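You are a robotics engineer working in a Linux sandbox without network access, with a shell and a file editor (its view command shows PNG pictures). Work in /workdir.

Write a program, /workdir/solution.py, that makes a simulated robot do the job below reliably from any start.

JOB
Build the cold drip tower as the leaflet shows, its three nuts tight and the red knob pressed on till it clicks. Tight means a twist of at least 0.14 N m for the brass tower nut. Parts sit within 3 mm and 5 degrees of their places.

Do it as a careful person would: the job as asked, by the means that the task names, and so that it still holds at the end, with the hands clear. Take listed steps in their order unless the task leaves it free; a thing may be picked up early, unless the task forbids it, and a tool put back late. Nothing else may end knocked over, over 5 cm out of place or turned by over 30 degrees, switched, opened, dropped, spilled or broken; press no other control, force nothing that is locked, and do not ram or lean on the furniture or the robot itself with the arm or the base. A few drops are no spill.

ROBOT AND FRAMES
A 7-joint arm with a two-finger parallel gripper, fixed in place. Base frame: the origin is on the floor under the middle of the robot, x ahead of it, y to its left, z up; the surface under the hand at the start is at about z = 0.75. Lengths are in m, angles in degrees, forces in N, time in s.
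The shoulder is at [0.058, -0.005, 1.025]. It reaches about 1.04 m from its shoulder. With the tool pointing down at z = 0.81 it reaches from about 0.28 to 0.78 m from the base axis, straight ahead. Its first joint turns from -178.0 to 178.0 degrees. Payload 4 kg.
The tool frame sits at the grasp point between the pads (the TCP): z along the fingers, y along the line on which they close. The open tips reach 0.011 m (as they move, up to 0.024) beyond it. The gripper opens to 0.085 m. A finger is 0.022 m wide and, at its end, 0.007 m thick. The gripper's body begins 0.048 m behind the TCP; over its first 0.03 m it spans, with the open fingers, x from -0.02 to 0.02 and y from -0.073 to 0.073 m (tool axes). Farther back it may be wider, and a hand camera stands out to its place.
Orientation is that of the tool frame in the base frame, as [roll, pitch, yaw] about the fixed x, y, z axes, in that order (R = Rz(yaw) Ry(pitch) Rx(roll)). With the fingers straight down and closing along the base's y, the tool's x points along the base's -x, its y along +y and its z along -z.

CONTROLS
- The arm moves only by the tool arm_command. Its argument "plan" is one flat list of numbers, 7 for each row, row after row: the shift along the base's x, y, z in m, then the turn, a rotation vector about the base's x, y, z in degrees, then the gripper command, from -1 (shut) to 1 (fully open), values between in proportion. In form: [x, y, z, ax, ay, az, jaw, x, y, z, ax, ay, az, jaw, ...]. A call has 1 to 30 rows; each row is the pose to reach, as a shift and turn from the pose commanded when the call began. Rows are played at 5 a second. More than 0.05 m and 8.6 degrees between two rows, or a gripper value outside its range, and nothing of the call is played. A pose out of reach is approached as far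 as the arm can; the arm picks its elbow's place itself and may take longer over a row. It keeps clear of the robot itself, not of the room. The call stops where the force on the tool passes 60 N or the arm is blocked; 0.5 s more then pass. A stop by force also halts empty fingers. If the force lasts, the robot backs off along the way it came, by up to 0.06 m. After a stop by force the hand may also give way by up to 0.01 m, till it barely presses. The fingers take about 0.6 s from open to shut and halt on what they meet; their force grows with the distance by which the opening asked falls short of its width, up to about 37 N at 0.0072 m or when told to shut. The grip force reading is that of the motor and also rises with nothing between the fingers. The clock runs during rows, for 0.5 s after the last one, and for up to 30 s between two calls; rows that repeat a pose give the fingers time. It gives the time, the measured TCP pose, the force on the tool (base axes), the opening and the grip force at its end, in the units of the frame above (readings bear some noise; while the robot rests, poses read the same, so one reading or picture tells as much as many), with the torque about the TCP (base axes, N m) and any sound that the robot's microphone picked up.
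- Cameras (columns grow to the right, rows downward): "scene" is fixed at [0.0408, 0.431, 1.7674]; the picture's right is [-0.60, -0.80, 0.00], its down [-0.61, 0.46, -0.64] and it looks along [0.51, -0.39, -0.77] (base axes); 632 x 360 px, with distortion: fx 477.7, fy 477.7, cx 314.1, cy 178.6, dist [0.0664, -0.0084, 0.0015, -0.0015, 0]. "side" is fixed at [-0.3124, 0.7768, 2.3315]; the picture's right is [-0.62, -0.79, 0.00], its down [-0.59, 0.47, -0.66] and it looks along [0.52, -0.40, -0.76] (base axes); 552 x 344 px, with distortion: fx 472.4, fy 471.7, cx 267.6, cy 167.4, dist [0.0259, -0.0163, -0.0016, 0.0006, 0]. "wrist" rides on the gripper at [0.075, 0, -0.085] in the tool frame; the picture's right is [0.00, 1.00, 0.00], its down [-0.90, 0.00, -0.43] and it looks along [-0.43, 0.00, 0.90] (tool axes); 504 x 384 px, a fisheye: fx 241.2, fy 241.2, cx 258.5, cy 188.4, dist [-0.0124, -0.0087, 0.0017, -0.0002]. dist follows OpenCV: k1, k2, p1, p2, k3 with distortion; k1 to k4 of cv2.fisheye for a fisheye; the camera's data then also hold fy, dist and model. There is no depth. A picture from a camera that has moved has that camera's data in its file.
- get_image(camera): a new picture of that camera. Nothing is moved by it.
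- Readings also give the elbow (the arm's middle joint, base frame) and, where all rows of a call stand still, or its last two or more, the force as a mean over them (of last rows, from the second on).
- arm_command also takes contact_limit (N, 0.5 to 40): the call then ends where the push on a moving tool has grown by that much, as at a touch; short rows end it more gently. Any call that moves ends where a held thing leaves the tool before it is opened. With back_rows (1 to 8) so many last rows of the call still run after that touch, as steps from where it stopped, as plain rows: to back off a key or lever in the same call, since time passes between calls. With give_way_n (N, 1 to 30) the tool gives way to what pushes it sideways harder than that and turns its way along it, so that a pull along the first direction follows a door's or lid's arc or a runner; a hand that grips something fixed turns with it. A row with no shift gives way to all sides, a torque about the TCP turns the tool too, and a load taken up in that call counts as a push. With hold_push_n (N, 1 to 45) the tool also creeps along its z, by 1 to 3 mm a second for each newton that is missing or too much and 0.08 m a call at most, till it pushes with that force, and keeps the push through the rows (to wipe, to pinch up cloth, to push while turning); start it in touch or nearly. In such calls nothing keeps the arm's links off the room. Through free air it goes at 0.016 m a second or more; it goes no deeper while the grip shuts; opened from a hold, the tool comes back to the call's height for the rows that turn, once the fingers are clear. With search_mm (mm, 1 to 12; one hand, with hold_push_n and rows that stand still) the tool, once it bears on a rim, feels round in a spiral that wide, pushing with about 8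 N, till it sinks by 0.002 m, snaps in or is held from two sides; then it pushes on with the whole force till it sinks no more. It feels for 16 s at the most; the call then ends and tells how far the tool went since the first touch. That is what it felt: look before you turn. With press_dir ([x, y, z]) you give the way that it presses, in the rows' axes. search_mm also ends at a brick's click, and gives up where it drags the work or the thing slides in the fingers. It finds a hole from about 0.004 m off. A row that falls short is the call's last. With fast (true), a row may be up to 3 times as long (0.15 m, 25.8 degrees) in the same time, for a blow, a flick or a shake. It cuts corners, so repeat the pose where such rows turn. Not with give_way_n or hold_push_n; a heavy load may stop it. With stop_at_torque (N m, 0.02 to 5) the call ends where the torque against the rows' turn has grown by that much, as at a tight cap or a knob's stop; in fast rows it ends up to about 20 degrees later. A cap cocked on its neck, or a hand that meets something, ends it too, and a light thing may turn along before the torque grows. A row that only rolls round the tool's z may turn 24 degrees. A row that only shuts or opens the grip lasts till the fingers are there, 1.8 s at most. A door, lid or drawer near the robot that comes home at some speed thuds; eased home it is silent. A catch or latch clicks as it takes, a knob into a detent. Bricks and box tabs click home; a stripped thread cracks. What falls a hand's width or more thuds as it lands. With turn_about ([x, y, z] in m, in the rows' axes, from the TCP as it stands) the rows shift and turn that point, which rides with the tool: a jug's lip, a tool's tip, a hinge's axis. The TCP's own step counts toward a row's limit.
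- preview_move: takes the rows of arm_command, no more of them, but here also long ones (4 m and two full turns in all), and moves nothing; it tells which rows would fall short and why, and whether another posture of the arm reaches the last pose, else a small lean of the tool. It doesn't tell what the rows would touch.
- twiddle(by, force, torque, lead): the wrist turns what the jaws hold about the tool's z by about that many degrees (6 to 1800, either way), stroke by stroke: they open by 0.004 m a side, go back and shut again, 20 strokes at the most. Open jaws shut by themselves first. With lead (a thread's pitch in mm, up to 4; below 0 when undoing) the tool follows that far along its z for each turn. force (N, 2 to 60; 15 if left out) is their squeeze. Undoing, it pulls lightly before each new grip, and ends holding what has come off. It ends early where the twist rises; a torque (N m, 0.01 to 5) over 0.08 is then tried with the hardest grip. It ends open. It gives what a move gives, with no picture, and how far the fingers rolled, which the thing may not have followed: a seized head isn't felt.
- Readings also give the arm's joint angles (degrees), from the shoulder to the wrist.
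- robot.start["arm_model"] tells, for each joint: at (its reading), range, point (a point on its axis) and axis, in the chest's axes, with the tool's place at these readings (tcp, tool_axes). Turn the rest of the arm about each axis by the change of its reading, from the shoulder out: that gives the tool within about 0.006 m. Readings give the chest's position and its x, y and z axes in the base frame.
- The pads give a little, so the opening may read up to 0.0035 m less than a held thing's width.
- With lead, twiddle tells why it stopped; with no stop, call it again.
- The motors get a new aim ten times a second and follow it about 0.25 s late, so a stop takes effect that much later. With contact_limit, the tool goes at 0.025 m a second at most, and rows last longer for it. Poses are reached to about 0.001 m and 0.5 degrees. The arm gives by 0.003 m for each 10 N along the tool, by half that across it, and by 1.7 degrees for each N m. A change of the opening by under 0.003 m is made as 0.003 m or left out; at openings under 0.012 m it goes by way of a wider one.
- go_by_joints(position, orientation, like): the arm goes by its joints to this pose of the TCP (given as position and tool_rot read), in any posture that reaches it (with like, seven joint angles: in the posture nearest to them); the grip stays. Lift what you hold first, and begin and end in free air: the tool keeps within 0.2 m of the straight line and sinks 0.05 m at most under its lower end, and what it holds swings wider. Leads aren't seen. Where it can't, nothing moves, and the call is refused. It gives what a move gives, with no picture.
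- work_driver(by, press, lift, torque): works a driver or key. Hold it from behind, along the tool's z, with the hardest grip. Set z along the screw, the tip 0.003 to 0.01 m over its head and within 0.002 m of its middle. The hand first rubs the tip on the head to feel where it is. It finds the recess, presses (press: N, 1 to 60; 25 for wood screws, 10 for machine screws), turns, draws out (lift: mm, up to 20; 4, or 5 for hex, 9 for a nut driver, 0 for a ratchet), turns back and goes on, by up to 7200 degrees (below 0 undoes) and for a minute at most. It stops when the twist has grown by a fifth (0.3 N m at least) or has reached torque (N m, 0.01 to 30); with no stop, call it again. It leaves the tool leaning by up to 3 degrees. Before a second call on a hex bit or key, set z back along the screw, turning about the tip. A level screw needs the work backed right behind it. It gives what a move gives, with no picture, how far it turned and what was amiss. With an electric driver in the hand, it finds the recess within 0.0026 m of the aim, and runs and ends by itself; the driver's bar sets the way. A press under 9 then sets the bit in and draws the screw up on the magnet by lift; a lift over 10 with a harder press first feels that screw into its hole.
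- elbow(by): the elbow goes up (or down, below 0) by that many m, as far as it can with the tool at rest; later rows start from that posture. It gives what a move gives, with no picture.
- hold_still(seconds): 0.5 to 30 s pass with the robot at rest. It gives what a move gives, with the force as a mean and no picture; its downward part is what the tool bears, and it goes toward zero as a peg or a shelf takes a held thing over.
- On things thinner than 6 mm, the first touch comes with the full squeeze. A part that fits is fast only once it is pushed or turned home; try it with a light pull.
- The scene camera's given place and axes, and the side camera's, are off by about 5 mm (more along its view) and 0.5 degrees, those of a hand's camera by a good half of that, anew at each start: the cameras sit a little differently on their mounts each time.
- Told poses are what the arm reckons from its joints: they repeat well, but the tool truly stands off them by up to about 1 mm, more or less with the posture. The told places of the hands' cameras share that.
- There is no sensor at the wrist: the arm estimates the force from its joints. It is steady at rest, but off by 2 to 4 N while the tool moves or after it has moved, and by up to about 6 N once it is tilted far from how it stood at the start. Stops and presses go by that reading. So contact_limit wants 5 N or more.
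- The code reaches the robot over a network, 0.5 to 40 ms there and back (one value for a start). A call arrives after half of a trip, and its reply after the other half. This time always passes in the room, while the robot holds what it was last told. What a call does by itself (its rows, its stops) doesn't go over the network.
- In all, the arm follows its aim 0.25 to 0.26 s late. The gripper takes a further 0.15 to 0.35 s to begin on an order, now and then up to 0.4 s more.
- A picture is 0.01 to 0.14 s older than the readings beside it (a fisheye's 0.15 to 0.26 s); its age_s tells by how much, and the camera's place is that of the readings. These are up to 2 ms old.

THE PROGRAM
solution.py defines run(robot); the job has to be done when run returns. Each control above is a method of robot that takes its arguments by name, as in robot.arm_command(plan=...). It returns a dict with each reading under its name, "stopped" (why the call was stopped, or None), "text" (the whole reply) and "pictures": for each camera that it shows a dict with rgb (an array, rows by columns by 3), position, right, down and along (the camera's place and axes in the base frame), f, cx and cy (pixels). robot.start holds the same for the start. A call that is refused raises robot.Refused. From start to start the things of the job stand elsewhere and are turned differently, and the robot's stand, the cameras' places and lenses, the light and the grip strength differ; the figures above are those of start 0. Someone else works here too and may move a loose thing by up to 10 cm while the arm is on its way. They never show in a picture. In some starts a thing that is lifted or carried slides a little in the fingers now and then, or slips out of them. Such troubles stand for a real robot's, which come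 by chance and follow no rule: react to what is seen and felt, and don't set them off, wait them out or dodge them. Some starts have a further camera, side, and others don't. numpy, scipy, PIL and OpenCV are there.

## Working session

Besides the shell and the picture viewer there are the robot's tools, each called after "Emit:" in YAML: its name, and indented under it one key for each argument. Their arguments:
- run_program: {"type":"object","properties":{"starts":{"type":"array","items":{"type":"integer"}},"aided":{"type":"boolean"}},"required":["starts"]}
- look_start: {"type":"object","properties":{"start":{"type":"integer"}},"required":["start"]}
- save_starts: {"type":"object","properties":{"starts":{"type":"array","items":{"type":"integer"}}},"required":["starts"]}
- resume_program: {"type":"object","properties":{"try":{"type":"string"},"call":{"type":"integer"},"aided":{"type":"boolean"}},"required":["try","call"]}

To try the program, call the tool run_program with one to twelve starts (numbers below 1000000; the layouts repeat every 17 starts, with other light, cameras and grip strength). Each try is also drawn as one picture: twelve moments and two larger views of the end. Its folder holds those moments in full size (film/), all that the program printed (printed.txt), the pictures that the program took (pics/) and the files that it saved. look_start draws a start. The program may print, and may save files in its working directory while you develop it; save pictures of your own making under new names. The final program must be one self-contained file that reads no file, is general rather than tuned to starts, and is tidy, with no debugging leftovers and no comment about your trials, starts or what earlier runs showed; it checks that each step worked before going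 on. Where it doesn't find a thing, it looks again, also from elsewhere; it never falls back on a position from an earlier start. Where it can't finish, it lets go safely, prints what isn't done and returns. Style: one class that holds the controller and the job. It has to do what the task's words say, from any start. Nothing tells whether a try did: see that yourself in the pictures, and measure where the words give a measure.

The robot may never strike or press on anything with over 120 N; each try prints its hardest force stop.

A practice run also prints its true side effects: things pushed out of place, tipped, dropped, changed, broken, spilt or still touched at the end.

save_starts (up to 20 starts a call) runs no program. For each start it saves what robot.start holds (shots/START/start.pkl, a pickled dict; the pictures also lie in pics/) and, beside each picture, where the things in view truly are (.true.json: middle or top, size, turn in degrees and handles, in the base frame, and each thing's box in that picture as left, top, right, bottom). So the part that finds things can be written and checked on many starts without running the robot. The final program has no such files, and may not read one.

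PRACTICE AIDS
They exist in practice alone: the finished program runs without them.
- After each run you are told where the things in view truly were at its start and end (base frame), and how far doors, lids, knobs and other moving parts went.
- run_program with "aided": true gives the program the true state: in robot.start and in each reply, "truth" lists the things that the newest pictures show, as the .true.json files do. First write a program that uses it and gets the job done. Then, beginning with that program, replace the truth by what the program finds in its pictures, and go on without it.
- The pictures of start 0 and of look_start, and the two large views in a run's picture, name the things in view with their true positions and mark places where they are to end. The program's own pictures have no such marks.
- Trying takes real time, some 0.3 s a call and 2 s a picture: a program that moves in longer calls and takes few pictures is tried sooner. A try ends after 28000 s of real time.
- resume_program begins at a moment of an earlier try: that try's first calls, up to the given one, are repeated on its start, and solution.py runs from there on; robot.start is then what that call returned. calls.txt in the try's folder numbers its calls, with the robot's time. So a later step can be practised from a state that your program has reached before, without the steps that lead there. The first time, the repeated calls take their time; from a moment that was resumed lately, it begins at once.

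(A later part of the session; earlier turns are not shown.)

```bash
cd /workdir && grep -n "def true_up" -A110 solution.py | head -220
```

```text
1669:    def true_up(self):
1670-        """Looks that the funnel or the dish, whichever is on top, sits on the tower's axis, and else puts it there."""
1671-        thing = max((thing for thing in self.tower() if thing.kind in SHALLOW_FITS), key=lambda thing: thing.p[2])
1672-        for attempt in range(4):
1673-            if self.align([thing], [self.look()], 12 * MM) < CLOSE_MERIT or span(thing.p - self.base.p) < MOST_OFF_AXIS:
1674-                return
1675-            if attempt == 3 or not self.reseat(thing):
1676-                break
1677-        self.faults.append("the %s sits off the middle" % thing.kind.name)
1678-
1679-    def reseat(self, thing):
1680-        """Centres a part of the tower, lifting it only if it is out of its seat; tells whether the hand got at it."""
1681-        task = next(task for task in STEPS if task.kind is thing.kind)
1682-        goal, grips = self.seat_of(task), grips_for(task.kind, task.leans, np.arange(-8, 9, 4) * MM)
1683-        station = max(self.stations(task.kind, place(thing.p, thing.R, goal.rise), grips, PICK_SPARE,
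1684-                                    self.columns([thing])), key=lambda station: station.merit - station.grip.cost)
1685-        if station.gap < 2 * LEAST_GAP:
1686-            return False
1687-        self.grasp(thing, station)
1688-        thing.home = goal
1689-        if span(thing.p - self.base.p) > 4.5 * MM:
1690-            self.shift(UP * (goal.entry + 5 * MM - thing.p[2]))
1691-            self.line_up(goal, thing.p[2])
1692-            self.sink(goal)
1693-        self.centre(goal)
1694-        self.inspect(self.let_go(goal))
1695-        return True
1696-
1697-    def draw_out(self, goal):
1698-        """Lifts the held part off the tower again; where it is held fast it is set back, and that is told."""
1699-        start = self.p
1700-        if self.shift(UP * (goal.p[2] + goal.rise - self.held.p[2]), step=5 * MM, contact_limit=14):
1701-            return True
1702-        self.move(start, step=3 * MM, contact_limit=25)
1703-        return False
1704-
1705-    def inspect(self, part):
1706-        """Looks that a part sits in its place, and notes how the tower stands now."""
1707-        views = [self.look_down_on(self.base.p)]
1708-        tower_shows = self.align(self.tower(), views, 10 * MM) >= 1.6 * LEAST_MERIT
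1709-        if not tower_shows or self.align([part], views, 2 * MM) < CLOSE_MERIT:
1710-            views = self.views_of_tower()
1711-            self.find_tower(views)
1712-            if self.align([part], views, 2 * MM) < LEAST_MERIT:
1713-                self.forget(part)
1714-                self.upset = part
1715-                raise RuntimeError("the %s is not in its place" % part.kind.name)
1716-
1717-    def tighten(self):
1718-        """Runs the nut down its thread and pulls it tight; notes it if that fails."""
1719-        rolled = 0
1720-        for _ in range(6):
1721-            self.take(self.robot.twiddle(by=1800, force=20, torque=NUT_TORQUE, lead=NUT_PITCH))
1722-            rolled += self.now["fingers rolled"]
1723-            if self.now["stopped"]:
1724-                break
1725-        self.jaw = 2 * self.width / FULL_WIDTH - 1
1726-        if "torque asked for" not in (self.now["stopped"] or ""):
1727-            self.faults.append("a nut did not get tight")
1728-        elif rolled < NUT_LEAST_TURN:
1729-            self.faults.append("a nut got tight before it was down")
1730-
1731-    def press_on(self):
1732-        """Presses the knob harder and harder till it clicks."""
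1733-        for force in (15, 25, 35, 45):
1734-            if "snap" not in self.sounds:
1735-                self.play([np.zeros(6)] * 10, hold_push_n=force, press_dir=[0, 0, -1])
1736-        if "snap" not in self.sounds:
1737-            self.faults.append("the knob did not click")
1738-
1739-    def rise_clear(self):
1740-        """Lifts the hand and its load straight up over what stands right by it."""
1741-        spheres, columns = self.load_shape(), self.columns()
1742-        lowest = self.p[2] + (spheres[:, :3] @ self.R[2] - spheres[:, 3]).min()
1743-        beside = span(columns[:, :2] - self.p[:2]) < columns[:, 2] + 0.05
1744-        self.shift(UP * max(columns[beside, 3].max(initial=TABLE) + 0.015 - lowest, 0), step=0.012)
1745-
1746-    def free_hand(self):
1747-        """Gets the hand clear after a mishap, and puts back what it holds."""
1748-        self.rest()
1749-        if self.held and self.width < self.held.kind.width - 5 * MM:
1750-            self.forget(self.held)
1751-            self.upset, self.held = self.held, None
1752-        if not self.held and self.jaw < -0.99:
1753-            self.set_jaws(self.width + PLACE_SPARE)
1754-        self.rise_clear()
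1755-        if self.held:
1756-            self.put_down(self.held.home)
1757-
1758-    def give_up(self):
1759-        """Leaves the hand empty and clear; what cannot be put back is lowered onto whatever is under it."""
1760-        with contextlib.suppress(*self.mishaps):
1761-            self.free_hand()
1762-        if self.held:
1763-            with contextlib.suppress(*self.mishaps):
1764-                self.shift(UP * (TABLE - self.held.p[2]), step=5 * MM, contact_limit=8)
1765-            with contextlib.suppress(*self.mishaps):
1766-                self.let_go(self.spot_for(self.held.kind, self.held.p, self.held.R))
1767-
1768-    def next_job(self):
1769-        """Does the next thing that is to be done."""
1770-        if not self.first:
1771-            self.survey()
1772-        elif self.rods is None:
1773-            self.draw_base_in()
1774-        else:
1775-            task, *later = self.steps_left()
1776-            self.fetch(task)
1777-            self.install(task)
1778-            if task.kind in SHALLOW_FITS or later and later[0].kind is SHELF:
1779-                self.true_up()
--
1878:    def true_up(s):
1879-        s.tag = 'trueup'; s.say('TRUEUP'); super().true_up(); s.say('TRUEUP end', *['%s %s' % (t.kind.name, (t.p - s.base.p)[:2] * 1e3) for t in s.tower() if t.kind in LOOSE_FITS])
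1880-    def draw_out(s, goal):
1881-        ok = super().draw_out(goal); s.say('   NOTE draw_out', ok); return ok
1882-    def sight_tower(s, view, support):
1883-        if s.held.kind.name in OVER:
1884-            OVER.remove(s.held.kind.name); s.say('DROP', s.held.kind.name, s.held.p * 1e3); s.set_jaws(s.width + 0.012); s.rest(); s.set_jaws(0); raise RuntimeError('dropped on purpose')
1885-        p = support.p; super().sight_tower(view, support)
1886-        s.say('   #%d sight agree %.2f' % (s.looks, s.agreement(s.tower(), [view])[0]), support.kind.name, 'agree %.2f' % s.agreement([support], [view])[0], 'moved', (support.p - p)[:2] * 1e3, 'off base', (support.p - s.base.p)[:2] * 1e3, s.true(support))
1887-    def hop(s, goal):
1888-        s.say('      HOP from', (s.held.p - goal.p) * 1e3); ok = super().hop(goal); s.say('      HOP', ok, (s.held.p - goal.p) * 1e3); return ok
1889-    def find_fallen(s, overview):
1890-        s.tag = 'fallen'; d = s.upset; s.say('   FALLEN', d and (d.kind.name, (d.p * 1e3).round()), 'from #%d' % (s.looks + 1))
1891-        raw = lambda x: np.uint8(np.clip(np.exp(x) - 12, 0, 255).round())
1892-        pickle.dump(dict(n=s.looks, overview=raw(overview), first=raw(s.first.overview), bare=np.packbits(s.first.bare), before=[raw(x) for x in s.before], top=np.packbits(s.top), shape=s.top.shape, things=s.state(), stray=[t.stray for t in s.things],
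1893-                         dropped=d and (d.kind.name, d.p, d.R), scene={k: v for k, v in s.robot.start['pictures']['scene'].items() if k != 'rgb'}, mount=s.mount, first_things=[(t.kind.name, t.p, t.R) for t in s.first.things], firsts=len(s.first.views)), open('fallen%d.pkl' % s.looks, 'wb'))
1894-        super().find_fallen(overview)
1895-    def look_in_seat(s, fallen):
1896-        n = len(s.tower()); super().look_in_seat(fallen); s.say('   NOTE in seat', len(s.tower()) > n, s.things[-1].merit)
1897-    def changed_places(s, overview):
1898-        c = super().changed_places(overview); s.say('      changed', *[x[:2] * 1e3 for x in c]); return c
1899-    def readings(s, part, spot, views):
1900-        t0 = time.process_time(); r = list(super().readings(part, spot, views))
1901-        s.say('      readings', part.name, '%.0fs' % (time.process_time() - t0), *['| %.2f t%.0f h%.0f %s' % (t.merit, tilt_of(t), bearing(t.R[:, 2]), (middle_of(t) * 1e3).round()) for t in r]); return r
1902-    def look_for(s, parts, spot):
1903-        s.say('   LOOKFOR', [p.name for p in parts], spot[:2] * 1e3, 'from #%d' % (s.looks + 1)); n = len(s.things); u = super().look_for(parts, spot); t = (s.things + u)[-1]
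1904-        if len(s.things + u) > n: s.say('   FALLEN found', t.kind.name, 'merit %.2f' % t.merit, 'yaw %.0f' % bearing(t.R[:, 2]), middle_of(t) * 1e3, 'tilt %.1f' % tilt_of(t), s.true(t))
1905-        return u
1906-    def restage(s, thing, keep_clear=()):
1907-        s.say('   NOTE restage', thing.kind.name, 'tilt %.0f' % tilt_of(thing)); ok = super().restage(thing, keep_clear); s.say('   NOTE restaged', ok, 'tilt %.0f' % tilt_of(thing), thing.p * 1e3); return ok
1908-    def follow(s, route, spheres, columns):
1909-        if s.held and s.held.kind.name in s.drops:
1910-            s.drops.remove(s.held.kind.name); path = s.filled_in(route, 0.01); k = max(int(len(path) * s.rng.uniform(0.05, 0.6)), 12)
1911-            super().follow(list(path[:k]), spheres, columns); s.say('DROP', s.held.kind.name, s.held.p * 1e3)
1912-            s.set_jaws(s.width + 0.012); s.rest(); s.set_jaws(0); raise RuntimeError('dropped on purpose')
1913-        super().follow(route, spheres, columns)
1914-    def line_up(s, goal, height, *a):
1915-        if STRESS and goal.support is not None and not hasattr(goal, 'err'):
1916-            goal.err = STRESS * MM * level(s.rng.uniform(0, 360)); goal.p = goal.p + goal.err; s.say('      stress', goal.err @ s.R * 1e3)
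1917-        super().line_up(goal, height, *a)
1918-    def tighten(s):
1919-        if FULL: super().tighten(); s.say('   NUT', s.now['stopped'], s.now['fingers rolled'], s.faults)
1920-    def sink(s, goal):
1921-        ok = super().sink(goal); s.say('   sink', ok, 'off', (s.held.p - goal.p) * 1e3, 'F', s.force); return ok
1922-    def reseat(s, t):
1923-        s.say('   NOTE reseat', t.kind.name, (t.p - s.base.p)[:2] * 1e3, s.true(t)); ok = super().reseat(t); s.say('   NOTE reseated', ok, (t.p - s.base.p)[:2] * 1e3, s.true(t)); return ok
1924-    def let_go(s, goal):
1925-        if s.held.kind.name in MISSEAT and s.held.placed:
1926-            MISSEAT.remove(s.held.kind.name); s.shift(UP * (goal.entry + MM - s.held.p[2])); s.shift(at_height(s.R @ level(s.rng.uniform(-50, 50)), 0) * s.rng.uniform(4, 8) * MM)
1927-        s.tag = 'after'; goal.p = goal.p - getattr(goal, 'err', 0); return super().let_go(goal)
1928-    def drag(s, haul, station):
1929-        s.tag = 'drag'; s.say('DRAG', haul.shift * 1e3, 'gap %.1f' % (station.gap * 1e3), 'off %.0f' % wrap(bearing(station.R[:, 1]) - bearing(haul.shift), 180), np.degrees(station.q).round()); super().drag(haul, station)
1930-    def go_by_joints(s, q):
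1931-        q0 = s.q; ok = super().go_by_joints(q); s.say('      by joints', ok, np.degrees(q - q0).round()); return ok
1932-    def next_job(s):
1933-        try: super().next_job()
1934-        except RuntimeError as e: s.say('MISHAP', e); raise
1935-    def free_hand(s):
1936-        try: super().free_hand()
1937-        except RuntimeError as e: s.say('MISHAP in recovery', e); raise
1938-
1939-
1940-def lay(d):
1941-    """drop parts from carrying height over the table, recover them"""
1942-    d.survey()
1943-    for part in LAY:
1944-        failures, dropped = 0, False
1945-        while failures < 4:
1946-            try:
1947-                if failures: d.free_hand(); d.survey()
1948-                if not dropped:
1949-                    things = [t for t in d.loose(part) if not lies(t)]
1950-                    if not things: break
1951-                    t = things[d.rng.integers(len(things))]
1952-                    if FLIP:
1953-                        for _ in range(40):
1954-                            s0 = d.spots_for(t, [(*(d.base.p + d.rng.normal(0, .25, 3))[:2], .08, 0) for _ in range(5)])[0]
1955-                            r = resting(part, s0.p, TABLE, 115, d.rng.uniform(0, 360)); spot = d.spot_for(part, r.p, r.R, 4 * MM)
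1956-                            part.holds, keep = np.array([part.height + k * MM for k in (-3, -1, 1)]), part.holds
1957-                            choice = d.choose([t], grips_from_side(t, spot), spot); part.holds = keep
1958-                            if choice: break
1959-                        if not choice: d.say('NOTE cannot take', part.name); break
1960-                        d.pick(*choice); dropped = True; d.carry(spot); d.sink(spot); d.say('DROP', part.name, d.held.p * 1e3, 'tilt %.0f' % tilt_of(d.held))
1961-                        th = d.let_go(spot); d.forget(th); d.upset = th; raise RuntimeError('dropped on purpose')
1962-                    for _ in range(20):
1963-                        spot = d.spots_for(t, [(*(d.base.p + d.rng.normal(0, .25, 3))[:2], .08, 0) for _ in range(5)])[0]
1964-                        choice = d.choose_move(t, spot)
1965-                        if choice: break
1966-                    if not choice: d.say('NOTE cannot take', part.name); break
1967-                    d.pick(*choice); dropped = True; d.shift(UP * d.rng.uniform(0.04, 0.12))
1968-                    d.travel(d.stations(part, place(spot.p, spot.R, 0.13), [d.grip], PLACE_SPARE, d.columns())[0].q)
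1969-                    d.shift(np.zeros(3), d.R @ [d.rng.uniform(-25, 25), -d.rng.uniform(25, 55), 0]); d.say('DROP', part.name, d.held.p * 1e3, 'tilt %.0f' % tilt_of(d.held))
1970-                    d.set_jaws(d.width + 0.012); d.rest(); d.set_jaws(0); raise RuntimeError('dropped on purpose')
1971-                d.stand_up(part)
1972-                d.say('NOTE recovered', part.name, [round(tilt_of(t)) for t in d.loose(part)]); break
1973-            except RuntimeError as e:
1974-                d.say('MISHAP', e); failures += 1
1975-        else:
1976-            d.upset = None; d.give_up()
1977-
1978-
1979-def run(robot):
1980-    d = Dev(robot)
1981-    try: lay(d) if LAY else d.work()
1982-    except Exception: d.say(traceback.format_exc()); print(traceback.format_exc()[-600:])
1983-    d.say('END real %.0f' % (time.time() - d.t0))
```

Emit:
run_program:
  starts: [10,54,104,64]
  aided: true

```text
start 10: the program ran to its end; ended at 1287 s after 997 calls; force stops 0; side effects: none; picture: runs/043_start10/film.png
truly, at the start (base frame, m): tower base middle [0.484, -0.436, 0.877], turned -128.0 degrees; wooden pillar middle [0.608, -0.149, 0.81], turned -157.0 degrees; wooden pillar middle [0.628, -0.197, 0.81], turned -157.0 degrees; wooden pillar middle [0.561, -0.168, 0.81], turned -157.0 degrees; ring shelf middle [0.697, -0.055, 0.756], turned 34.0 degrees; wooden pillar middle [0.582, -0.216, 0.81], turned -157.0 degrees; wooden pillar middle [0.515, -0.188, 0.81], turned -157.0 degrees; wooden pillar middle [0.535, -0.236, 0.81], turned -157.0 degrees; ring shelf middle [0.802, -0.331, 0.756], turned 0.0 degrees; banded carafe middle [0.319, -0.492, 0.785], turned -124.0 degrees; carafe funnel middle [0.164, -0.629,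 0.758], turned 166.0 degrees; amber grounds glass middle [0.326, -0.708, 0.781], turned -104.0 degrees; steel filter middle [0.339, -0.602, 0.777], turned -121.0 degrees; spreader dish middle [0.027, -0.639, 0.757], turned 107.0 degrees; blue water glass middle [0.232, -0.767, 0.789], turned 167.0 degrees; valve needle middle [0.481, -0.23, 0.812], turned -157.0 degrees
truly, at the end (base frame, m): tower base middle [0.48, -0.395, 0.877], turned -114.0 degrees; wooden pillar middle [0.474, -0.334, 0.816], turned -156.0 degrees; wooden pillar middle [0.537, -0.42, 0.928], turned 138.0 degrees; wooden pillar middle [0.43, -0.432, 0.816], turned -150.0 degrees; ring shelf middle [0.479, -0.38, 0.872], turned 6.0 degrees; wooden pillar middle [0.473, -0.333, 0.928], turned 144.0 degrees; wooden pillar middle [0.537, -0.42, 0.816], turned 152.0 degrees; wooden pillar middle [0.431, -0.432, 0.928], turned 134.0 degrees; ring shelf middle [0.479, -0.38, 0.984], turned 6.0 degrees; banded carafe middle [0.482, -0.396, 0.801], turned -147.0 degrees; carafe funnel middle [0.48, -0.399, 0.843], turned 164.0 degrees; amber grounds glass middle [0.481, -0.396, 0.895], turned -57.0 degrees; steel filter middle [0.482, -0.395, 0.895], turned -80.0 degrees; spreader dish middle [0.48, -0.395, 0.93], turned 122.0 degrees; blue water glass middle [0.481, -0.396, 1.009], turned 179.0 degrees; valve needle middle [0.481, -0.396, 1.024], turned 145.0 degrees
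Mishap: the dish is not where it was seen
The tower is built.

start 54: the program ran to its end; ended at 1102 s after 848 calls; force stops 0; side effects: none; picture: runs/043_start54/film.png
truly, at the start (base frame, m): tower base middle [0.478, -0.418, 0.877], turned -127.0 degrees; wooden pillar middle [0.569, -0.108, 0.81], turned -172.0 degrees; wooden pillar middle [0.576, -0.159, 0.81], turned -172.0 degrees; wooden pillar middle [0.519, -0.114, 0.81], turned -172.0 degrees; ring shelf middle [0.808, -0.222, 0.756], turned -49.0 degrees; wooden pillar middle [0.526, -0.166, 0.81], turned -172.0 degrees; wooden pillar middle [0.47, -0.121, 0.81], turned -172.0 degrees; wooden pillar middle [0.477, -0.173, 0.81], turned -172.0 degrees; ring shelf middle [0.686, -0.351, 0.756], turned 118.0 degrees; banded carafe middle [0.31, -0.245, 0.785], turned 167.0 degrees; carafe funnel middle [0.221, -0.337, 0.758], turned 75.0 degrees; amber grounds glass middle [0.237, -0.584, 0.781], turned 2.0 degrees; steel filter middle [0.322, -0.627, 0.777], turned 22.0 degrees; spreader dish middle [0.155, -0.636, 0.757], turned -134.0 degrees; blue water glass middle [0.188, -0.818, 0.789], turned 36.0 degrees; valve needle middle [0.426, -0.153, 0.812], turned -172.0 degrees
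truly, at the end (base frame, m): tower base middle [0.477, -0.385, 0.877], turned -123.0 degrees; wooden pillar middle [0.48, -0.323, 0.816], turned 155.0 degrees; wooden pillar middle [0.422, -0.413, 0.928], turned 155.0 degrees; wooden pillar middle [0.422, -0.414, 0.816], turned -150.0 degrees; ring shelf middle [0.491, -0.394, 0.984], turned -123.0 degrees; wooden pillar middle [0.53, -0.419, 0.928], turned 162.0 degrees; wooden pillar middle [0.53, -0.419, 0.816], turned 132.0 degrees; wooden pillar middle [0.48, -0.323, 0.928], turned 134.0 degrees; ring shelf middle [0.478, -0.371, 0.872], turned -3.0 degrees; banded carafe middle [0.478, -0.386, 0.801], turned 118.0 degrees; carafe funnel middle [0.482, -0.387, 0.843], turned 169.0 degrees; amber grounds glass middle [0.478, -0.387, 0.895], turned 40.0 degrees; steel filter middle [0.477, -0.387, 0.895], turned 54.0 degrees; spreader dish middle [0.479, -0.386, 0.93], turned -86.0 degrees; blue water glass middle [0.479, -0.386, 1.009], turned 74.0 degrees; valve needle middle [0.479, -0.387, 1.024], turned 171.0 degrees
The tower is built.

start 104: the program ran to its end; ended at 1220 s after 946 calls; force stops 0; side effects: none; picture: runs/043_start104/film.png
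truly, at the start (base frame, m): tower base middle [0.747, 0.028, 0.877], turned -111.0 degrees; wooden pillar middle [0.487, 0.226, 0.81], turned -75.0 degrees; wooden pillar middle [0.537, 0.24, 0.81], turned -75.0 degrees; wooden pillar middle [0.5, 0.178, 0.81], turned -75.0 degrees; ring shelf middle [0.589, 0.352, 0.756], turned 4.0 degrees; wooden pillar middle [0.55, 0.191, 0.81], turned -75.0 degrees; wooden pillar middle [0.513, 0.13, 0.81], turned -75.0 degrees; wooden pillar middle [0.563, 0.143, 0.81], turned -75.0 degrees; ring shelf middle [0.833, 0.229, 0.756], turned 171.0 degrees; banded carafe middle [0.425, -0.127, 0.785], turned -85.0 degrees; carafe funnel middle [0.567, -0.035, 0.758], turned 65.0 degrees; amber grounds glass middle [0.722, -0.182, 0.781], turned 13.0 degrees; steel filter middle [0.454, -0.377, 0.777], turned -158.0 degrees; spreader dish middle [0.461, -0.462, 0.757], turned 90.0 degrees; blue water glass middle [0.674, -0.452, 0.789], turned -4.0 degrees; valve needle middle [0.55, 0.09, 0.812], turned -75.0 degrees
truly, at the end (base frame, m): tower base middle [0.63, -0.039, 0.877], turned -126.0 degrees; wooden pillar middle [0.68, -0.075, 0.816], turned -22.0 degrees; wooden pillar middle [0.573, -0.064, 0.928], turned -106.0 degrees; wooden pillar middle [0.573, -0.064, 0.816], turned -155.0 degrees; ring shelf middle [0.632, -0.023, 0.872], turned -6.0 degrees; wooden pillar middle [0.636, 0.023, 0.928], turned -109.0 degrees; wooden pillar middle [0.636, 0.023, 0.816], turned -138.0 degrees; wooden pillar middle [0.68, -0.075, 0.928], turned -120.0 degrees; ring shelf middle [0.616, -0.045, 0.984], turned 115.0 degrees; banded carafe middle [0.628, -0.039, 0.801], turned -40.0 degrees; carafe funnel middle [0.632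, -0.037, 0.843], turned 100.0 degrees; amber grounds glass middle [0.631, -0.038, 0.895], turned 52.0 degrees; steel filter middle [0.63, -0.038, 0.895], turned -89.0 degrees; spreader dish middle [0.63, -0.039, 0.93], turned 101.0 degrees; blue water glass middle [0.631, -0.039, 1.009], turned 26.0 degrees; valve needle middle [0.631, -0.039, 1.024], turned -88.0 degrees
The tower is built.

start 64: the program ran to its end; ended at 3133 s after 1823 calls; force stops 0; side effects: none; picture: runs/043_start64/film.png
truly, at the start (base frame, m): tower base middle [0.487, -0.002, 0.877], turned 0.0 degrees; wooden pillar middle [0.423, 0.268, 0.81], turned -78.0 degrees; wooden pillar middle [0.474, 0.279, 0.81], turned -78.0 degrees; wooden pillar middle [0.433, 0.219, 0.81], turned -78.0 degrees; ring shelf middle [0.398, 0.429, 0.756], turned -98.0 degrees; wooden pillar middle [0.484, 0.23, 0.81], turned -78.0 degrees; wooden pillar middle [0.443, 0.17, 0.81], turned -78.0 degrees; wooden pillar middle [0.494, 0.181, 0.81], turned -78.0 degrees; ring shelf middle [0.792, 0.229, 0.756], turned 21.0 degrees; banded carafe middle [0.731, -0.12, 0.785], turned -57.0 degrees; carafe funnel middle [0.564, -0.205, 0.758], turned -97.0 degrees; amber grounds glass middle [0.466, -0.27, 0.781], turned 125.0 degrees; steel filter middle [0.554, -0.483, 0.777], turned 108.0 degrees; spreader dish middle [0.573, -0.344, 0.757], turned 30.0 degrees; blue water glass middle [0.696, -0.427, 0.789], turned -74.0 degrees; valve needle middle [0.479, 0.129, 0.812], turned -78.0 degrees
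truly, at the end (base frame, m): tower base middle [0.488, -0.003, 0.877], turned -3.0 degrees; wooden pillar middle [0.54, -0.037, 0.816], turned -18.0 degrees; wooden pillar middle [0.432, -0.032, 0.816], turned -38.0 degrees; wooden pillar middle [0.491, 0.058, 0.816], turned -101.0 degrees; ring shelf middle [0.474, -0.011, 0.872], turned 117.0 degrees; wooden pillar middle [0.484, 0.229, 0.81], turned -78.0 degrees; wooden pillar middle [0.444, 0.17, 0.81], turned -78.0 degrees; wooden pillar middle [0.494, 0.18, 0.81], turned -78.0 degrees; ring shelf middle [0.792, 0.229, 0.756], turned 21.0 degrees; banded carafe middle [0.489, -0.003, 0.801], turned 96.0 degrees; carafe funnel middle [0.488, -0.004, 0.838], turned -48.0 degrees; amber grounds glass middle [0.51, -0.022, 0.909], turned -101.0 degrees; steel filter middle [0.554, -0.483, 0.777], turned 108.0 degrees; spreader dish middle [0.573, -0.344, 0.757], turned 30.0 degrees; blue water glass middle [0.696, -0.427, 0.789], turned -74.0 degrees; valve needle middle [0.479, 0.128, 0.812], turned -78.0 degrees
Mishap: the shelf is not where it was seen
Mishap: the amber glass is not in its place
Mishap: the amber glass that fell is not to be seen
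Mishap: the amber glass that fell is not to be seen
Mishap: the amber glass that fell is not to be seen
Mishap: the amber glass that fell is not to be seen
Mishap: the amber glass that fell is not to be seen
Mishap: the amber glass that fell is not to be seen
Mishap: the amber glass that fell is not to be seen
Mishap: the amber glass that fell is not to be seen
Not done: the amber glass is not in; the filter is not in; the dish is not in; the pillar is not in; the pillar is not in; the pillar is not in; the shelf is not in; the nut is not in; the nut is not in; the nut is not in; the blue glass is not in; the needle is not in; the lid is not in; the knob is not in
```

```bash
cd /workdir && grep "NOTE reseat\|MISHAP\|TRUEUP end" runs/043_*/dev.txt | cut -c1-260
```

```text
runs/043_start10/dev.txt: 303    NOTE reseat funnel [-1.8 -2. ] TRUE-EST [-1.4 -2.4  6.5] tilt 17
runs/043_start10/dev.txt: 337    NOTE reseated True [-0.9 -0.8] TRUE-EST [-1.  -2.   5.5] tilt 15
runs/043_start10/dev.txt: 339 TRUEUP end funnel [-0.8 -0.7] carafe [0.  0.1]
runs/043_start10/dev.txt: 518    NOTE reseat funnel [-0.7 -3.4] TRUE-EST [-0.6 -2.1  5.5] tilt 15
runs/043_start10/dev.txt: 548    NOTE reseated True [-0.1 -0.9] TRUE-EST [-1.  -2.6  5.5] tilt 15
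runs/043_start10/dev.txt: 550 TRUEUP end funnel [-0.2 -0.8] carafe [ 0.1 -0. ]
runs/043_start10/dev.txt: 710 MISHAP the dish is not where it was seen
runs/043_start10/dev.txt: 827    NOTE reseat dish [ 2.6 -6.7] TRUE-EST [-0.6 -0.9  1.8] tilt 7
runs/043_start10/dev.txt: 852    NOTE reseated True [-0.3  0.3] TRUE-EST [-0.4 -0.9 -0.2] tilt 0
runs/043_start10/dev.txt: 854 TRUEUP end funnel [-0.3 -0.8] carafe [-0. -0.] amber glass [ 0.7 -0.3] filter [ 2.4 -0.1] dish [-0.4  0.4]
runs/043_start10/dev.txt: 980 TRUEUP end funnel [-0.2 -0.7] carafe [0.1 0.1] amber glass [ 0.8 -0.2] filter [2.5 0. ] dish [0.  0.4]
runs/043_start104/dev.txt: 304    NOTE reseat funnel [2.9 3.2] TRUE-EST [ 2.  -1.3  5.5] tilt 15
runs/043_start104/dev.txt: 335    NOTE reseated True [ 1.1 -0.3] TRUE-EST [1.7 0.1 5.5] tilt 15
runs/043_start104/dev.txt: 336 TRUEUP end funnel [ 1.7 -0.5] carafe [-0.2  0.3]
runs/043_start104/dev.txt: 540 TRUEUP end funnel [ 2.2 -0.2] carafe [-0.3  0.2]
runs/043_start104/dev.txt: 740    NOTE reseat dish [ 3.8 -2.6] TRUE-EST [ 1.  -2.1  1.8] tilt 5
runs/043_start104/dev.txt: 772    NOTE reseated True [ 0.4 -0.1] TRUE-EST [ 0.4 -1.4 -0.2] tilt 0
runs/043_start104/dev.txt: 774 TRUEUP end dish [ 0.4 -0.2] funnel [ 2.1 -0.1] amber glass [0.6 0.1] carafe [-0.4  0.3] filter [1.  0.3]
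runs/043_start104/dev.txt: 915 TRUEUP end dish [ 0.3 -0.1] funnel [2. 0.] amber glass [0.5 0.3] carafe [-0.5  0.5] filter [0.9 0.5]
runs/043_start54/dev.txt: 273 TRUEUP end funnel [2.2 0.3] carafe [-0.2 -0.3]
runs/043_start54/dev.txt: 465 TRUEUP end funnel [ 2.1 -0.9] carafe [ 0.  -0.4]
runs/043_start54/dev.txt: 661    NOTE reseat dish [ 2.7 -3.5] TRUE-EST [1.5 0.9 1.8] tilt 4
runs/043_start54/dev.txt: 690    NOTE reseated True [ 0.7 -0.2] TRUE-EST [0.8 0.6 0.8] tilt 3
runs/043_start54/dev.txt: 692 TRUEUP end dish [ 0.6 -0.1] funnel [ 2.  -0.7] amber glass [ 0.8 -0.3] carafe [-0.  -0.3] filter [ 0.8 -0.7]
runs/043_start54/dev.txt: 810 TRUEUP end dish [ 0.9 -0.5] funnel [ 2.1 -0.8] amber glass [ 0.9 -0.4] carafe [ 0.1 -0.4] filter [ 0.9 -0.8]
runs/043_start64/dev.txt: 240 TRUEUP end funnel [0.4 1.3] carafe [0.6 0.6]
runs/043_start64/dev.txt: 490    NOTE reseat funnel [1.7 2.7] TRUE-EST [ 0.7 -1.2 -0.5] tilt 0
runs/043_start64/dev.txt: 527    NOTE reseated True [ 0.6 -0.3] TRUE-EST [-0.2 -0.9  0.5] tilt 1
runs/043_start64/dev.txt: 528 TRUEUP end funnel [ 0.5 -0.2] carafe [0.7 0.6]
runs/043_start64/dev.txt: 536 MISHAP the shelf is not where it was seen
runs/043_start64/dev.txt: 740 MISHAP the amber glass is not in its place
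runs/043_start64/dev.txt:1029 MISHAP in survey the amber glass that fell is not to be seen
runs/043_start64/dev.txt:1331 MISHAP in survey the amber glass that fell is not to be seen
runs/043_start64/dev.txt:1632 MISHAP in survey the amber glass that fell is not to be seen
runs/043_start64/dev.txt:1934 MISHAP in survey the amber glass that fell is not to be seen
runs/043_start64/dev.txt:2231 MISHAP in survey the amber glass that fell is not to be seen
runs/043_start64/dev.txt:2526 MISHAP in survey the amber glass that fell is not to be seen
runs/043_start64/dev.txt:2827 MISHAP in survey the amber glass that fell is not to be seen
runs/043_start64/dev.txt:3130 MISHAP in survey the amber glass that fell is not to be seen
```

```bash
cd /workdir && cat src/50_job.py
```

```text
    # ------------------------------------------------------------------ handling parts

    def grasp(self, thing, station):
        """Grips a part, after looking from close by that it is still there."""
        part, grip = thing.kind, station.grip
        thing.home = self.spot_for(part, thing.p, thing.R)
        thing.R = station.R @ grip.R.T
        self.set_jaws(part.width + PICK_SPARE)
        self.travel(station.q)
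        self.move(station.p + UP * station.rise, station.R)
        before = [self.overviews[-1], self.overview()]
        if self.align([thing], [self.look()]) < (LEAST_MERIT if lies(thing) else CLOSE_MERIT):
            self.decoys.append(thing)
            raise RuntimeError("the %s is not where it was seen" % part.name)
        p, R = thing.p + thing.R @ grip.p, thing.R @ grip.R
        self.move(p + UP * (station.rise - 0.01), R)
        self.upset = thing
        self.ease_to(p + UP * 4 * MM)
        if self.align([thing], [self.look()]) < LEAST_MERIT:
            raise RuntimeError("the %s is not between the fingers" % part.name)
        self.move(thing.p + thing.R @ grip.p, thing.R @ grip.R)
        if lies(thing):
            self.shift(-UP * 3 * MM, step=0.5 * MM, contact_limit=5)
        self.set_jaws(0)
        if abs(self.width - part.width) > 4.5 * MM:
            raise RuntimeError("the fingers did not close on the %s" % part.name)
        view = self.look()
        if part.three_armed:
            self.search([thing], [view], *SHELF_PLAY)
        self.fit([[thing]], [view], ON_TABLE / [2, 2, 1, 1, 1, 1])
        thing.home.p, self.held, self.upset, self.before = thing.p, thing, None, before
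        self.note_grip()
        self.trace_load(view)

    def pick(self, thing, station):
        self.grasp(thing, station)
        if not self.shift(UP * station.rise):
            raise RuntimeError("the %s could not be lifted" % thing.kind.name)

    def ease_to(self, p):
        """Goes to a place that should be free, slowly enough to stop at a touch."""
        if not any(self.move(p, step=5 * MM, contact_limit=10) for _ in range(2)):
            raise RuntimeError("the hand met something on its way")

    def line_up(self, goal, height, aside=np.zeros(3), yaw=0.0):
        """Brings the held part into the attitude of the goal and over it, with its foot at this height."""
        part = self.held
        R = squared(part.R, goal.R)
        if part.kind.three_armed:
            R = turn(UP * (wrap(bearing(goal.R[:, 0]) - bearing(R[:, 0]), 120) + yaw)) @ R
        self.line = goal.p + aside
        if not self.move(at_height(self.line, height) + R @ self.grip.p, R @ self.grip.R):
            raise RuntimeError("the %s could not be lined up" % part.kind.name)

    def carry(self, goal):
        """Takes the held part to where it hangs over the goal."""
        part = self.held.kind
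        station = self.stations(part, goal, [self.grip], PLACE_SPARE, self.columns(goal.around))[0]
        if station.gap < -MM:
            raise RuntimeError("the %s sits badly in the fingers" % part.name)
        self.travel(station.q)
        self.line_up(goal, goal.p[2] + goal.rise)

    def descend(self, goal, lowest):
        """Lowers the held part, edging towards its line, till it touches or is this low; slowly where it may touch."""
        part, rows = self.held, []
        z, off = part.p[2], (self.line - part.p)[:2] * (part.p[2] > goal.entry - 0.018)
        while z > lowest and len(rows) < 30:
            likely = z < goal.p[2] + 0.012 or -0.018 < z - goal.entry < 0.008 or goal.rise < 0.05
            z = max(z - (2 * MM if likely else 5 * MM), lowest)
            rows.append([*off * min(0.5, MM / (span(off) + 1e-9)), z - part.p[2], 0, 0, 0])
        if rows:
            self.play(rows, contact_limit=7)
            self.check_hold()

    def bear_down(self, **options):
        self.play([np.zeros(6)] * 4, hold_push_n=8, press_dir=[0, 0, -1], **options)
        self.check_hold()

    def coax(self, goal, seated):
        """Pushes on a part that bears short of its place, then feels for the hole; tells whether it sank."""
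        part, sunk = self.held, self.held.p[2] - 1.2 * MM
        self.bear_down()
        for _ in range(2):
            if part.p[2] > max(sunk, seated):
                self.bear_down(search_mm=4)
                self.line_up(goal, part.p[2] + MM, (part.p - goal.p) / 2)
        return part.p[2] < sunk

    def hop(self, goal):
        """Lifts a part that has caught on a rod and tries it at places round about; tells whether it sank."""
        stuck, middle = self.held.p[2], self.line - goal.p
        near, far = (1.5 * MM, 3 * MM) if stuck > goal.entry - 4 * MM else (MM, 1.3 * MM)
        for count, way in enumerate(HOP_WAYS):
            self.line_up(goal, stuck + 3 * MM, middle + way * (near if count < 6 else far), (0, 0.8, -0.8)[count % 3])
            self.descend(goal, stuck - 5 * MM)
            if stuck - 3 * MM < self.held.p[2] and abs(self.held.p[2] - stuck) > 0.7 * MM:
                self.descend(goal, stuck - 5 * MM)
            if self.held.p[2] < stuck - 3 * MM:
                return True
        self.line_up(goal, stuck + MM, middle)
        return False

    def sink(self, goal):
        """Lowers the held part to its place by touch; tells whether it got there."""
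        part, seat, depth = self.held, goal.p[2], goal.entry - goal.p[2]
        seated = seat + np.clip(depth / 4, MM, 3 * MM) if depth else np.inf
        self.descend(goal, goal.entry + 5 * MM)
        while part.p[2] > seat + MM:
            before = part.p[2]
            self.descend(goal, seat - 4 * MM)
            if part.p[2] > max(before - 1.5 * MM, seat + MM):
                on_rod = part.kind in (PILLAR, SHELF) and part.p[2] > seated
                if not (on_rod and self.hop(goal) or self.coax(goal, np.inf if on_rod else seated)):
                    break
        near_enough = seat + np.clip(depth / 3, 2 * MM, 5 * MM)
        if part.p[2] > near_enough:
            self.find_in_hand(self.look())
        return not depth or part.p[2] < near_enough and span(part.p - goal.p) < 7 * MM

    def check_hold(self):
        if self.width < self.held.kind.width - 5 * MM:
            raise RuntimeError("the %s has left the fingers" % self.held.kind.name)

    def let_go(self, goal):
        """Opens the fingers a little and draws them up and clear."""
        part, self.held = self.held, None
        part.p, part.R = goal.p, squared(part.R, goal.R)
        self.set_jaws(part.kind.width + PLACE_SPARE + MM)
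        clear = max(goal.p[2] + goal.rise, part.p[2] + part.kind.height + 0.02)
        if not self.shift(UP * (clear + tip_reach(self.width) + 0.005 - self.p[2]), step=0.015):
            raise RuntimeError("the hand could not leave the %s" % part.kind.name)
        return part

    def put_down(self, spot):
        self.carry(spot)
        self.find_in_hand(self.look())
        self.line_up(spot, spot.p[2] + spot.rise - 4 * MM)
        if not self.sink(spot):
            raise RuntimeError("the %s could not be put down" % self.held.kind.name)
        thing = self.let_go(spot)
        if self.align([thing], [self.look()]) < LEAST_MERIT:
            self.upset = thing
            raise RuntimeError("the %s does not stand where it was put" % thing.kind.name)

    def restage(self, thing, keep_clear=()):
        """Moves a part to a free spot within easy reach; tells whether the hand could get at it."""
        for spot in self.spots_for(thing, keep_clear):
            choice = self.choose_move(thing, spot)
            if choice:
                self.pick(*choice)
                self.put_down(spot)
                return True
        return False

    # ------------------------------------------------------------------ the job

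    def rod_distances(self):
        return span(self.base.p + ROD_CIRCLE * level(THIRDS) @ self.base.R.T - self.shoulder)

    def draw_base_in(self):
        """Drags the base a stretch nearer, unless the hand can already stand upright over each of its rods."""
        if self.rod_distances().max() < FARTHEST_ROD:
            self.rods = ROD_CIRCLE * level(THIRDS[np.argsort(-self.rod_distances())])
            return
        haul = next((haul for haul in self.hauls() if self.station_for_haul(haul).gap > 4 * MM), None)
        if not haul or self.drags >= 8:
            raise RuntimeError("the base stands too far off")
        if not all(self.restage(thing, haul.lane) for thing in haul.in_way):
            raise RuntimeError("the way for the base cannot be cleared")
        self.drags += 1
        self.drag(haul, self.station_for_haul(haul))

    def drag(self, haul, station):
        """Drags the base by a rod, and looks where it ended."""
        self.set_jaws(ROD.width + ROD_SPARE)
        self.travel(station.q)
        self.move(station.p + UP * station.rise, station.R)
        if self.agreement([self.base], [self.look()])[0] < LEAST_MERIT / 2:
            raise RuntimeError("the base is no longer where it was seen")
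        self.ease_to(station.p)
        self.set_jaws(0)
        if self.width < ROD.width / 3:
            raise RuntimeError("the fingers did not close on the rod")
        try:
            self.shift(haul.shift, step=5 * MM, contact_limit=40)
        finally:
            way = at_height(self.p - station.p, 0)
            veer = wrap(bearing(haul.shift) - bearing(haul.rod - self.base.p))
            swing = turn(UP * veer * (1 - np.exp(-span(way) / 0.12)))
            self.put_tower(haul.rod + way + swing @ (self.base.p - haul.rod), swing @ self.base.R)
        self.set_jaws(ROD.width + ROD_SPARE)
        self.shift(UP * station.rise, step=0.015)
        self.find_tower(self.views_of_tower())

    def stand_up(self, part):
        """Stands up the parts of this kind that lie, and looks that they have not ended on their heads."""
        for _ in range(5):
            thing = next(filter(lies, self.loose(part)), None)
            if not thing:
                break
            if not self.restage(thing):
                self.decoys.append(thing)
                break
            if 180 in part.tilts:
                self.things += self.look_again(thing)

    def fetch(self, task):
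        """Takes a part for this step in a grip that suits its place in the tower."""
        self.stand_up(task.kind)
        grips = grips_for(task.kind, task.leans, task.offsets)
        for _ in range(3):
            things = [thing for thing in self.loose(task.kind) if not lies(thing)]
            things = [thing for thing in things if thing.stray] or things
            if not things:
                raise RuntimeError("no %s is to be had" % task.kind.name)
            choice = self.choose(things, grips, self.seat_of(task))
            if choice:
                return self.pick(*choice)
            nearest = min(things, key=lambda thing: span(thing.p - self.shoulder))
            if not (task.kind in ON_THE_TABLE or nearest.stray) or not self.restage(nearest):
                break
        raise RuntimeError("there is no grip that gets the %s to its place" % task.kind.name)

    def look_down_on(self, spot):
        """A view of the tower from above, with nothing of the hand before it."""
        heading = bearing(spot - self.shoulder)
        views = self.tour([(at_height(spot - 0.06 * level(heading), self.tower_top() + 0.06), heading, 0)])
        return views[0] if views else self.look()

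    def sight_tower(self, view, support):
        """Follows the tower, and the part in it that matters now, as far as they show past the hand's load."""
        if self.agreement(self.tower(), [view])[0] < LEAST_MERIT / 2:
            raise RuntimeError("the tower is no longer where it was seen")
        self.fit([self.tower()], [view], ON_TABLE / 6, (1.5, 1.25))
        self.fit([[support]], [view], ON_TABLE / 12, (1.25,))

    def install(self, task):
        """Sets the held part into the tower; one that the tower holds fast is taken to be on."""
        self.carry(self.seat_of(task))
        for _ in range(3):
            view = self.look()
            self.sight_tower(view, self.seat_of(task).support)
            self.find_in_hand(view)
            goal = self.seat_of(task)
            self.line_up(goal, goal.p[2] + goal.rise - 3 * MM)
            self.sounds = ""
            if self.sink(goal) or not self.draw_out(goal):
                break
        else:
            raise RuntimeError("the %s does not go into its place" % task.kind.name)
        if task.kind in LOOSE_FITS:
            self.centre(goal)
        if task.kind is NUT:
            self.tighten()
            goal.p[2] = NUT_HOME
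        if task.kind is KNOB:
            self.press_on()
            goal.p[2] = KNOB_HOME
        self.held.placed = True
        self.inspect(self.let_go(goal))

    def centre(self, goal):
        """Takes the load off a seated part and brings it onto the tower's axis, lest the plays add up."""
        part = self.held
        if span(part.p - goal.p) > 1.2 * MM:
            self.find_in_hand(self.look())
        unloaded = part.p[2] + 0.3 * MM
        for share in np.geomspace(0.8, 0.25, 12):
            off, loaded = self.base.p - part.p, part.p[2] < unloaded
            if not loaded and span(off) < 0.5 * MM:
                break
            self.shift(at_height(share * off, 0.7 * MM * loaded))

    def true_up(self):
        """Looks that the funnel or the dish, whichever is on top, sits on the tower's axis, and else puts it there."""
        thing = max((thing for thing in self.tower() if thing.kind in SHALLOW_FITS), key=lambda thing: thing.p[2])
        for attempt in range(4):
            if self.align([thing], [self.look()], 12 * MM) < CLOSE_MERIT or span(thing.p - self.base.p) < MOST_OFF_AXIS:
                return
            if attempt == 3 or not self.reseat(thing):
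                break
        self.faults.append("the %s sits off the middle" % thing.kind.name)

    def reseat(self, thing):
        """Centres a part of the tower, lifting it only if it is out of its seat; tells whether the hand got at it."""
        task = next(task for task in STEPS if task.kind is thing.kind)
        goal, grips = self.seat_of(task), grips_for(task.kind, task.leans, np.arange(-8, 9, 4) * MM)
        station = max(self.stations(task.kind, place(thing.p, thing.R, goal.rise), grips, PICK_SPARE,
                                    self.columns([thing])), key=lambda station: station.merit - station.grip.cost)
        if station.gap < 2 * LEAST_GAP:
            return False
        self.grasp(thing, station)
        thing.home = goal
        if span(thing.p - self.base.p) > 4.5 * MM:
            self.shift(UP * (goal.entry + 5 * MM - thing.p[2]))
            self.line_up(goal, thing.p[2])
            self.sink(goal)
        self.centre(goal)
        self.inspect(self.let_go(goal))
        return True

    def draw_out(self, goal):
        """Lifts the held part off the tower again; where it is held fast it is set back, and that is told."""
        start = self.p
        if self.shift(UP * (goal.p[2] + goal.rise - self.held.p[2]), step=5 * MM, contact_limit=14):
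            return True
        self.move(start, step=3 * MM, contact_limit=25)
        return False

    def inspect(self, part):
        """Looks that a part sits in its place, and notes how the tower stands now."""
        views = [self.look_down_on(self.base.p)]
        tower_shows = self.align(self.tower(), views, 10 * MM) >= 1.6 * LEAST_MERIT
        if not tower_shows or self.align([part], views, 2 * MM) < CLOSE_MERIT:
            views = self.views_of_tower()
            self.find_tower(views)
            if self.align([part], views, 2 * MM) < LEAST_MERIT:
                self.forget(part)
                self.upset = part
                raise RuntimeError("the %s is not in its place" % part.kind.name)

    def tighten(self):
        """Runs the nut down its thread and pulls it tight; notes it if that fails."""
        rolled = 0
        for _ in range(6):
            self.take(self.robot.twiddle(by=1800, force=20, torque=NUT_TORQUE, lead=NUT_PITCH))
            rolled += self.now["fingers rolled"]
            if self.now["stopped"]:
                break
        self.jaw = 2 * self.width / FULL_WIDTH - 1
        if "torque asked for" not in (self.now["stopped"] or ""):
            self.faults.append("a nut did not get tight")
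        elif rolled < NUT_LEAST_TURN:
            self.faults.append("a nut got tight before it was down")

    def press_on(self):
        """Presses the knob harder and harder till it clicks."""
        for force in (15, 25, 35, 45):
            if "snap" not in self.sounds:
                self.play([np.zeros(6)] * 10, hold_push_n=force, press_dir=[0, 0, -1])
        if "snap" not in self.sounds:
            self.faults.append("the knob did not click")

    def rise_clear(self):
        """Lifts the hand and its load straight up over what stands right by it."""
        spheres, columns = self.load_shape(), self.columns()
        lowest = self.p[2] + (spheres[:, :3] @ self.R[2] - spheres[:, 3]).min()
        beside = span(columns[:, :2] - self.p[:2]) < columns[:, 2] + 0.05
        self.shift(UP * max(columns[beside, 3].max(initial=TABLE) + 0.015 - lowest, 0), step=0.012)

    def free_hand(self):
        """Gets the hand clear after a mishap, and puts back what it holds."""
        self.rest()
        if self.held and self.width < self.held.kind.width - 5 * MM:
            self.forget(self.held)
            self.upset, self.held = self.held, None
        if not self.held and self.jaw < -0.99:
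            self.set_jaws(self.width + PLACE_SPARE)
        self.rise_clear()
        if self.held:
            self.put_down(self.held.home)

    def give_up(self):
        """Leaves the hand empty and clear; what cannot be put back is lowered onto whatever is under it."""
        with contextlib.suppress(*self.mishaps):
            self.free_hand()
        if self.held:
            with contextlib.suppress(*self.mishaps):
                self.shift(UP * (TABLE - self.held.p[2]), step=5 * MM, contact_limit=8)
            with contextlib.suppress(*self.mishaps):
                self.let_go(self.spot_for(self.held.kind, self.held.p, self.held.R))

    def next_job(self):
        """Does the next thing that is to be done."""
        if not self.first:
            self.survey()
        elif self.rods is None:
            self.draw_base_in()
        else:
            task, *later = self.steps_left()
            self.fetch(task)
            self.install(task)
            if task.kind in SHALLOW_FITS or later and later[0].kind is SHELF:
                self.true_up()

    def work(self):
        """Goes through the leaflet; after a mishap it looks again and tries anew."""
        failures = 0
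        while self.steps_left() and failures < 9:
            try:
                if failures:
                    self.free_hand()
                    self.survey()
                self.next_job()
                failures = 0
            except self.mishaps as mishap:
                print("Mishap:", mishap)
                failures += 1
        if failures:
            self.give_up()
        self.faults += ["the %s is not in" % task.kind.name for task in self.steps_left()]
        print("Not done: " + "; ".join(self.faults) if self.faults else "The tower is built.")


def run(robot):
    TowerBuilder(robot).work()
```

```bash
cd /workdir && awk '$1>=640 && $1<=830' runs/043_start64/dev.txt | cut -c1-330
```

```text
 640    #73 confirm shelf 1 agree 0.88 moved [ 0.2 -0.2] -0.0 TRUE-EST [ 1.  -0.9  0. ] tilt 0 yaw 0.0
 644    #74 confirm shelf 1 agree 0.86 moved [ 0.4 -0.1] -0.1 TRUE-EST [ 0.7 -0.7  0. ] tilt 0 yaw 0.1
 648       gripped TRUE-EST [ 0.5 -0.1  0. ] tilt 0 yaw 0.2 traced 140 grip-plan [-0.4 -1.5 -0.5]
 650       #76 lifted agree 0.84 TRUE-EST [ 0.6 -0.8  0.1] tilt 0 yaw 0.1
 659    #77 sight agree 0.67 base agree 0.72 moved [ 0.4 -0.2] off base [0. 0.] TRUE-EST [ 0.1 -0.3  0. ] tilt 0 yaw -0.7
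 659       in hand agree 0.80>0.83 moved [-0.1  0.3  0.1] turn(tool) [ 0.1 -0.  -0.2] w22.0 TRUE-EST [-0.4  0.1  0.1] tilt 0 yaw 0.3
 661       down to [  0.3   0.1 143.5]
 668       down to [ 0.1  0.2 29.6]
 670       > stopped in row 11: TOUCH foot [488.6  -3.2 866.6] F [-0.5  1.3  1.4] w22.0
 670    sink True off [ 0.7 -0.4  0.6] F [-0.5  1.3  1.4]
 677    #78 confirm base 7 agree 0.67 moved [-0.2  0.2] -0.4 TRUE-EST [ 0.3 -0.5  0. ] tilt 0 yaw -0.2
 677    #78 confirm shelf 1 agree 0.84 moved [0.2 0.2] 0.1 TRUE-EST [-0.1 -0.7  0. ] tilt 0 yaw 0.1
 677 PICK amber glass [ 466.6 -269.4] lean 0 gap 12.0 [-33.  36.  -0.  93.   0.  51.  43.] real 657 call 436
 686    #79 confirm amber glass 1 agree 0.72 moved [-0.8 -0.4] 0.0 TRUE-EST [ 0.2 -0.2  0. ] tilt 0
 690    #80 confirm amber glass 1 agree 0.68 moved [-0.1 -0.2] -0.0 TRUE-EST [ 0.3 -0.   0. ] tilt 0
 695       gripped TRUE-EST [ 0.7 -0.5  0. ] tilt 0 traced 123 grip-plan [0.  0.5 0.3]
 696       #82 lifted agree 0.67 TRUE-EST [ 0.9 -0.3  0.2] tilt 0
 702    #83 sight agree 0.77 shelf agree 0.85 moved [ 0.1 -0.1] off base [0.2 0.2] TRUE-EST [-0.2 -0.5  0. ] tilt 0 yaw -0.1
 702       in hand agree 0.62>0.63 moved [ 0.   0.1 -0.2] turn(tool) [-0. -0. -0.] w56.2 TRUE-EST [ 0.9 -0.5 -0. ] tilt 0
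 709       down to [ 0.6 -0.2 19. ]
 711       > stopped in row 8: TOUCH foot [488.3  -2.4 873.9] F [ 1.1 -0.5  0.5] w56.2
 712       > stopped in row 3: TOUCH foot [488.6  -2.3 873.9] F [-0.8 -1.2  0.1] w56.2
 714       BEAR  [ 0.1  0.2 -0.1] foot 873.8 F [-1.4 -2.1  7. ]
 722       > the tool went since the first touch: [-0.0011, -0.0026, -0.0099] | stopped in row 4: it sank and bears again, or is held from two sides foot [487.3  -4.9 863.8] F [-1.2  1.  -0.5] w56.2
 722       BEAR search [ -1.   -2.8 -10. ] foot 863.8 F [-1.2  1.  -0.5]
 723    sink True off [-0.  -1.7  0.6] F [0.1 1.  0.7]
 724       in hand agree 0.45>0.46 moved [ 0.1 -0.1 -0.1] turn(tool) [-0.   0.1  0. ] w56.2 TRUE-EST [ 1.  -0.8  0.4] tilt 0
 725    CENTRE amber glass [ 0.2 -1.4  0.6] [0.2 0.3 1.2] F [-0.3  0.7  0.1]
 726    CENTRED held TRUE-EST [ 1.1 -0.5 -0.1] tilt 0 base TRUE-EST [ 0.2 -0.3  0. ] tilt 0 yaw -0.4 resight [ 0.4 -0.5]
 732    #86 confirm base 8 agree 0.36 moved [ 0.1 -0.7] -0.0 TRUE-EST [0.1 0.4 0. ] tilt 0 yaw -0.3
 740    #89 confirm base 8 agree 0.42 moved [-0.3  0.2] 0.1 TRUE-EST [0.4 0.2 0. ] tilt 0 yaw -0.5
 740    #89 confirm base 8 agree 0.23 moved [-10.   -2.9] -0.0 TRUE-EST [ -92.3 -540.9    0. ] tilt 0 yaw -4.6
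 740    #89 confirm amber glass 1 agree 0.22 moved [ 2.9 -3.5] -0.0 TRUE-EST [ 19.2 -15.6  14. ] tilt 0
 740 MISHAP the amber glass is not in its place
 745 SURVEY from #90
 772       by joints True [ 88.  18.  52.   1.  46. -18. -50.]
 779    #96 confirm base 7 agree 0.57 moved [ 0.  -0.1] -0.1 TRUE-EST [0.4 0.3 0. ] tilt 0 yaw -0.4
 779    #96 confirm base 7 agree 0.57 moved [ 5.5 -0.6] -6.5 TRUE-EST [0.4 0.3 0. ] tilt 0 yaw -0.4
 804    FALLEN ('amber glass', array([491.,  -6., 864.])) from #103
```

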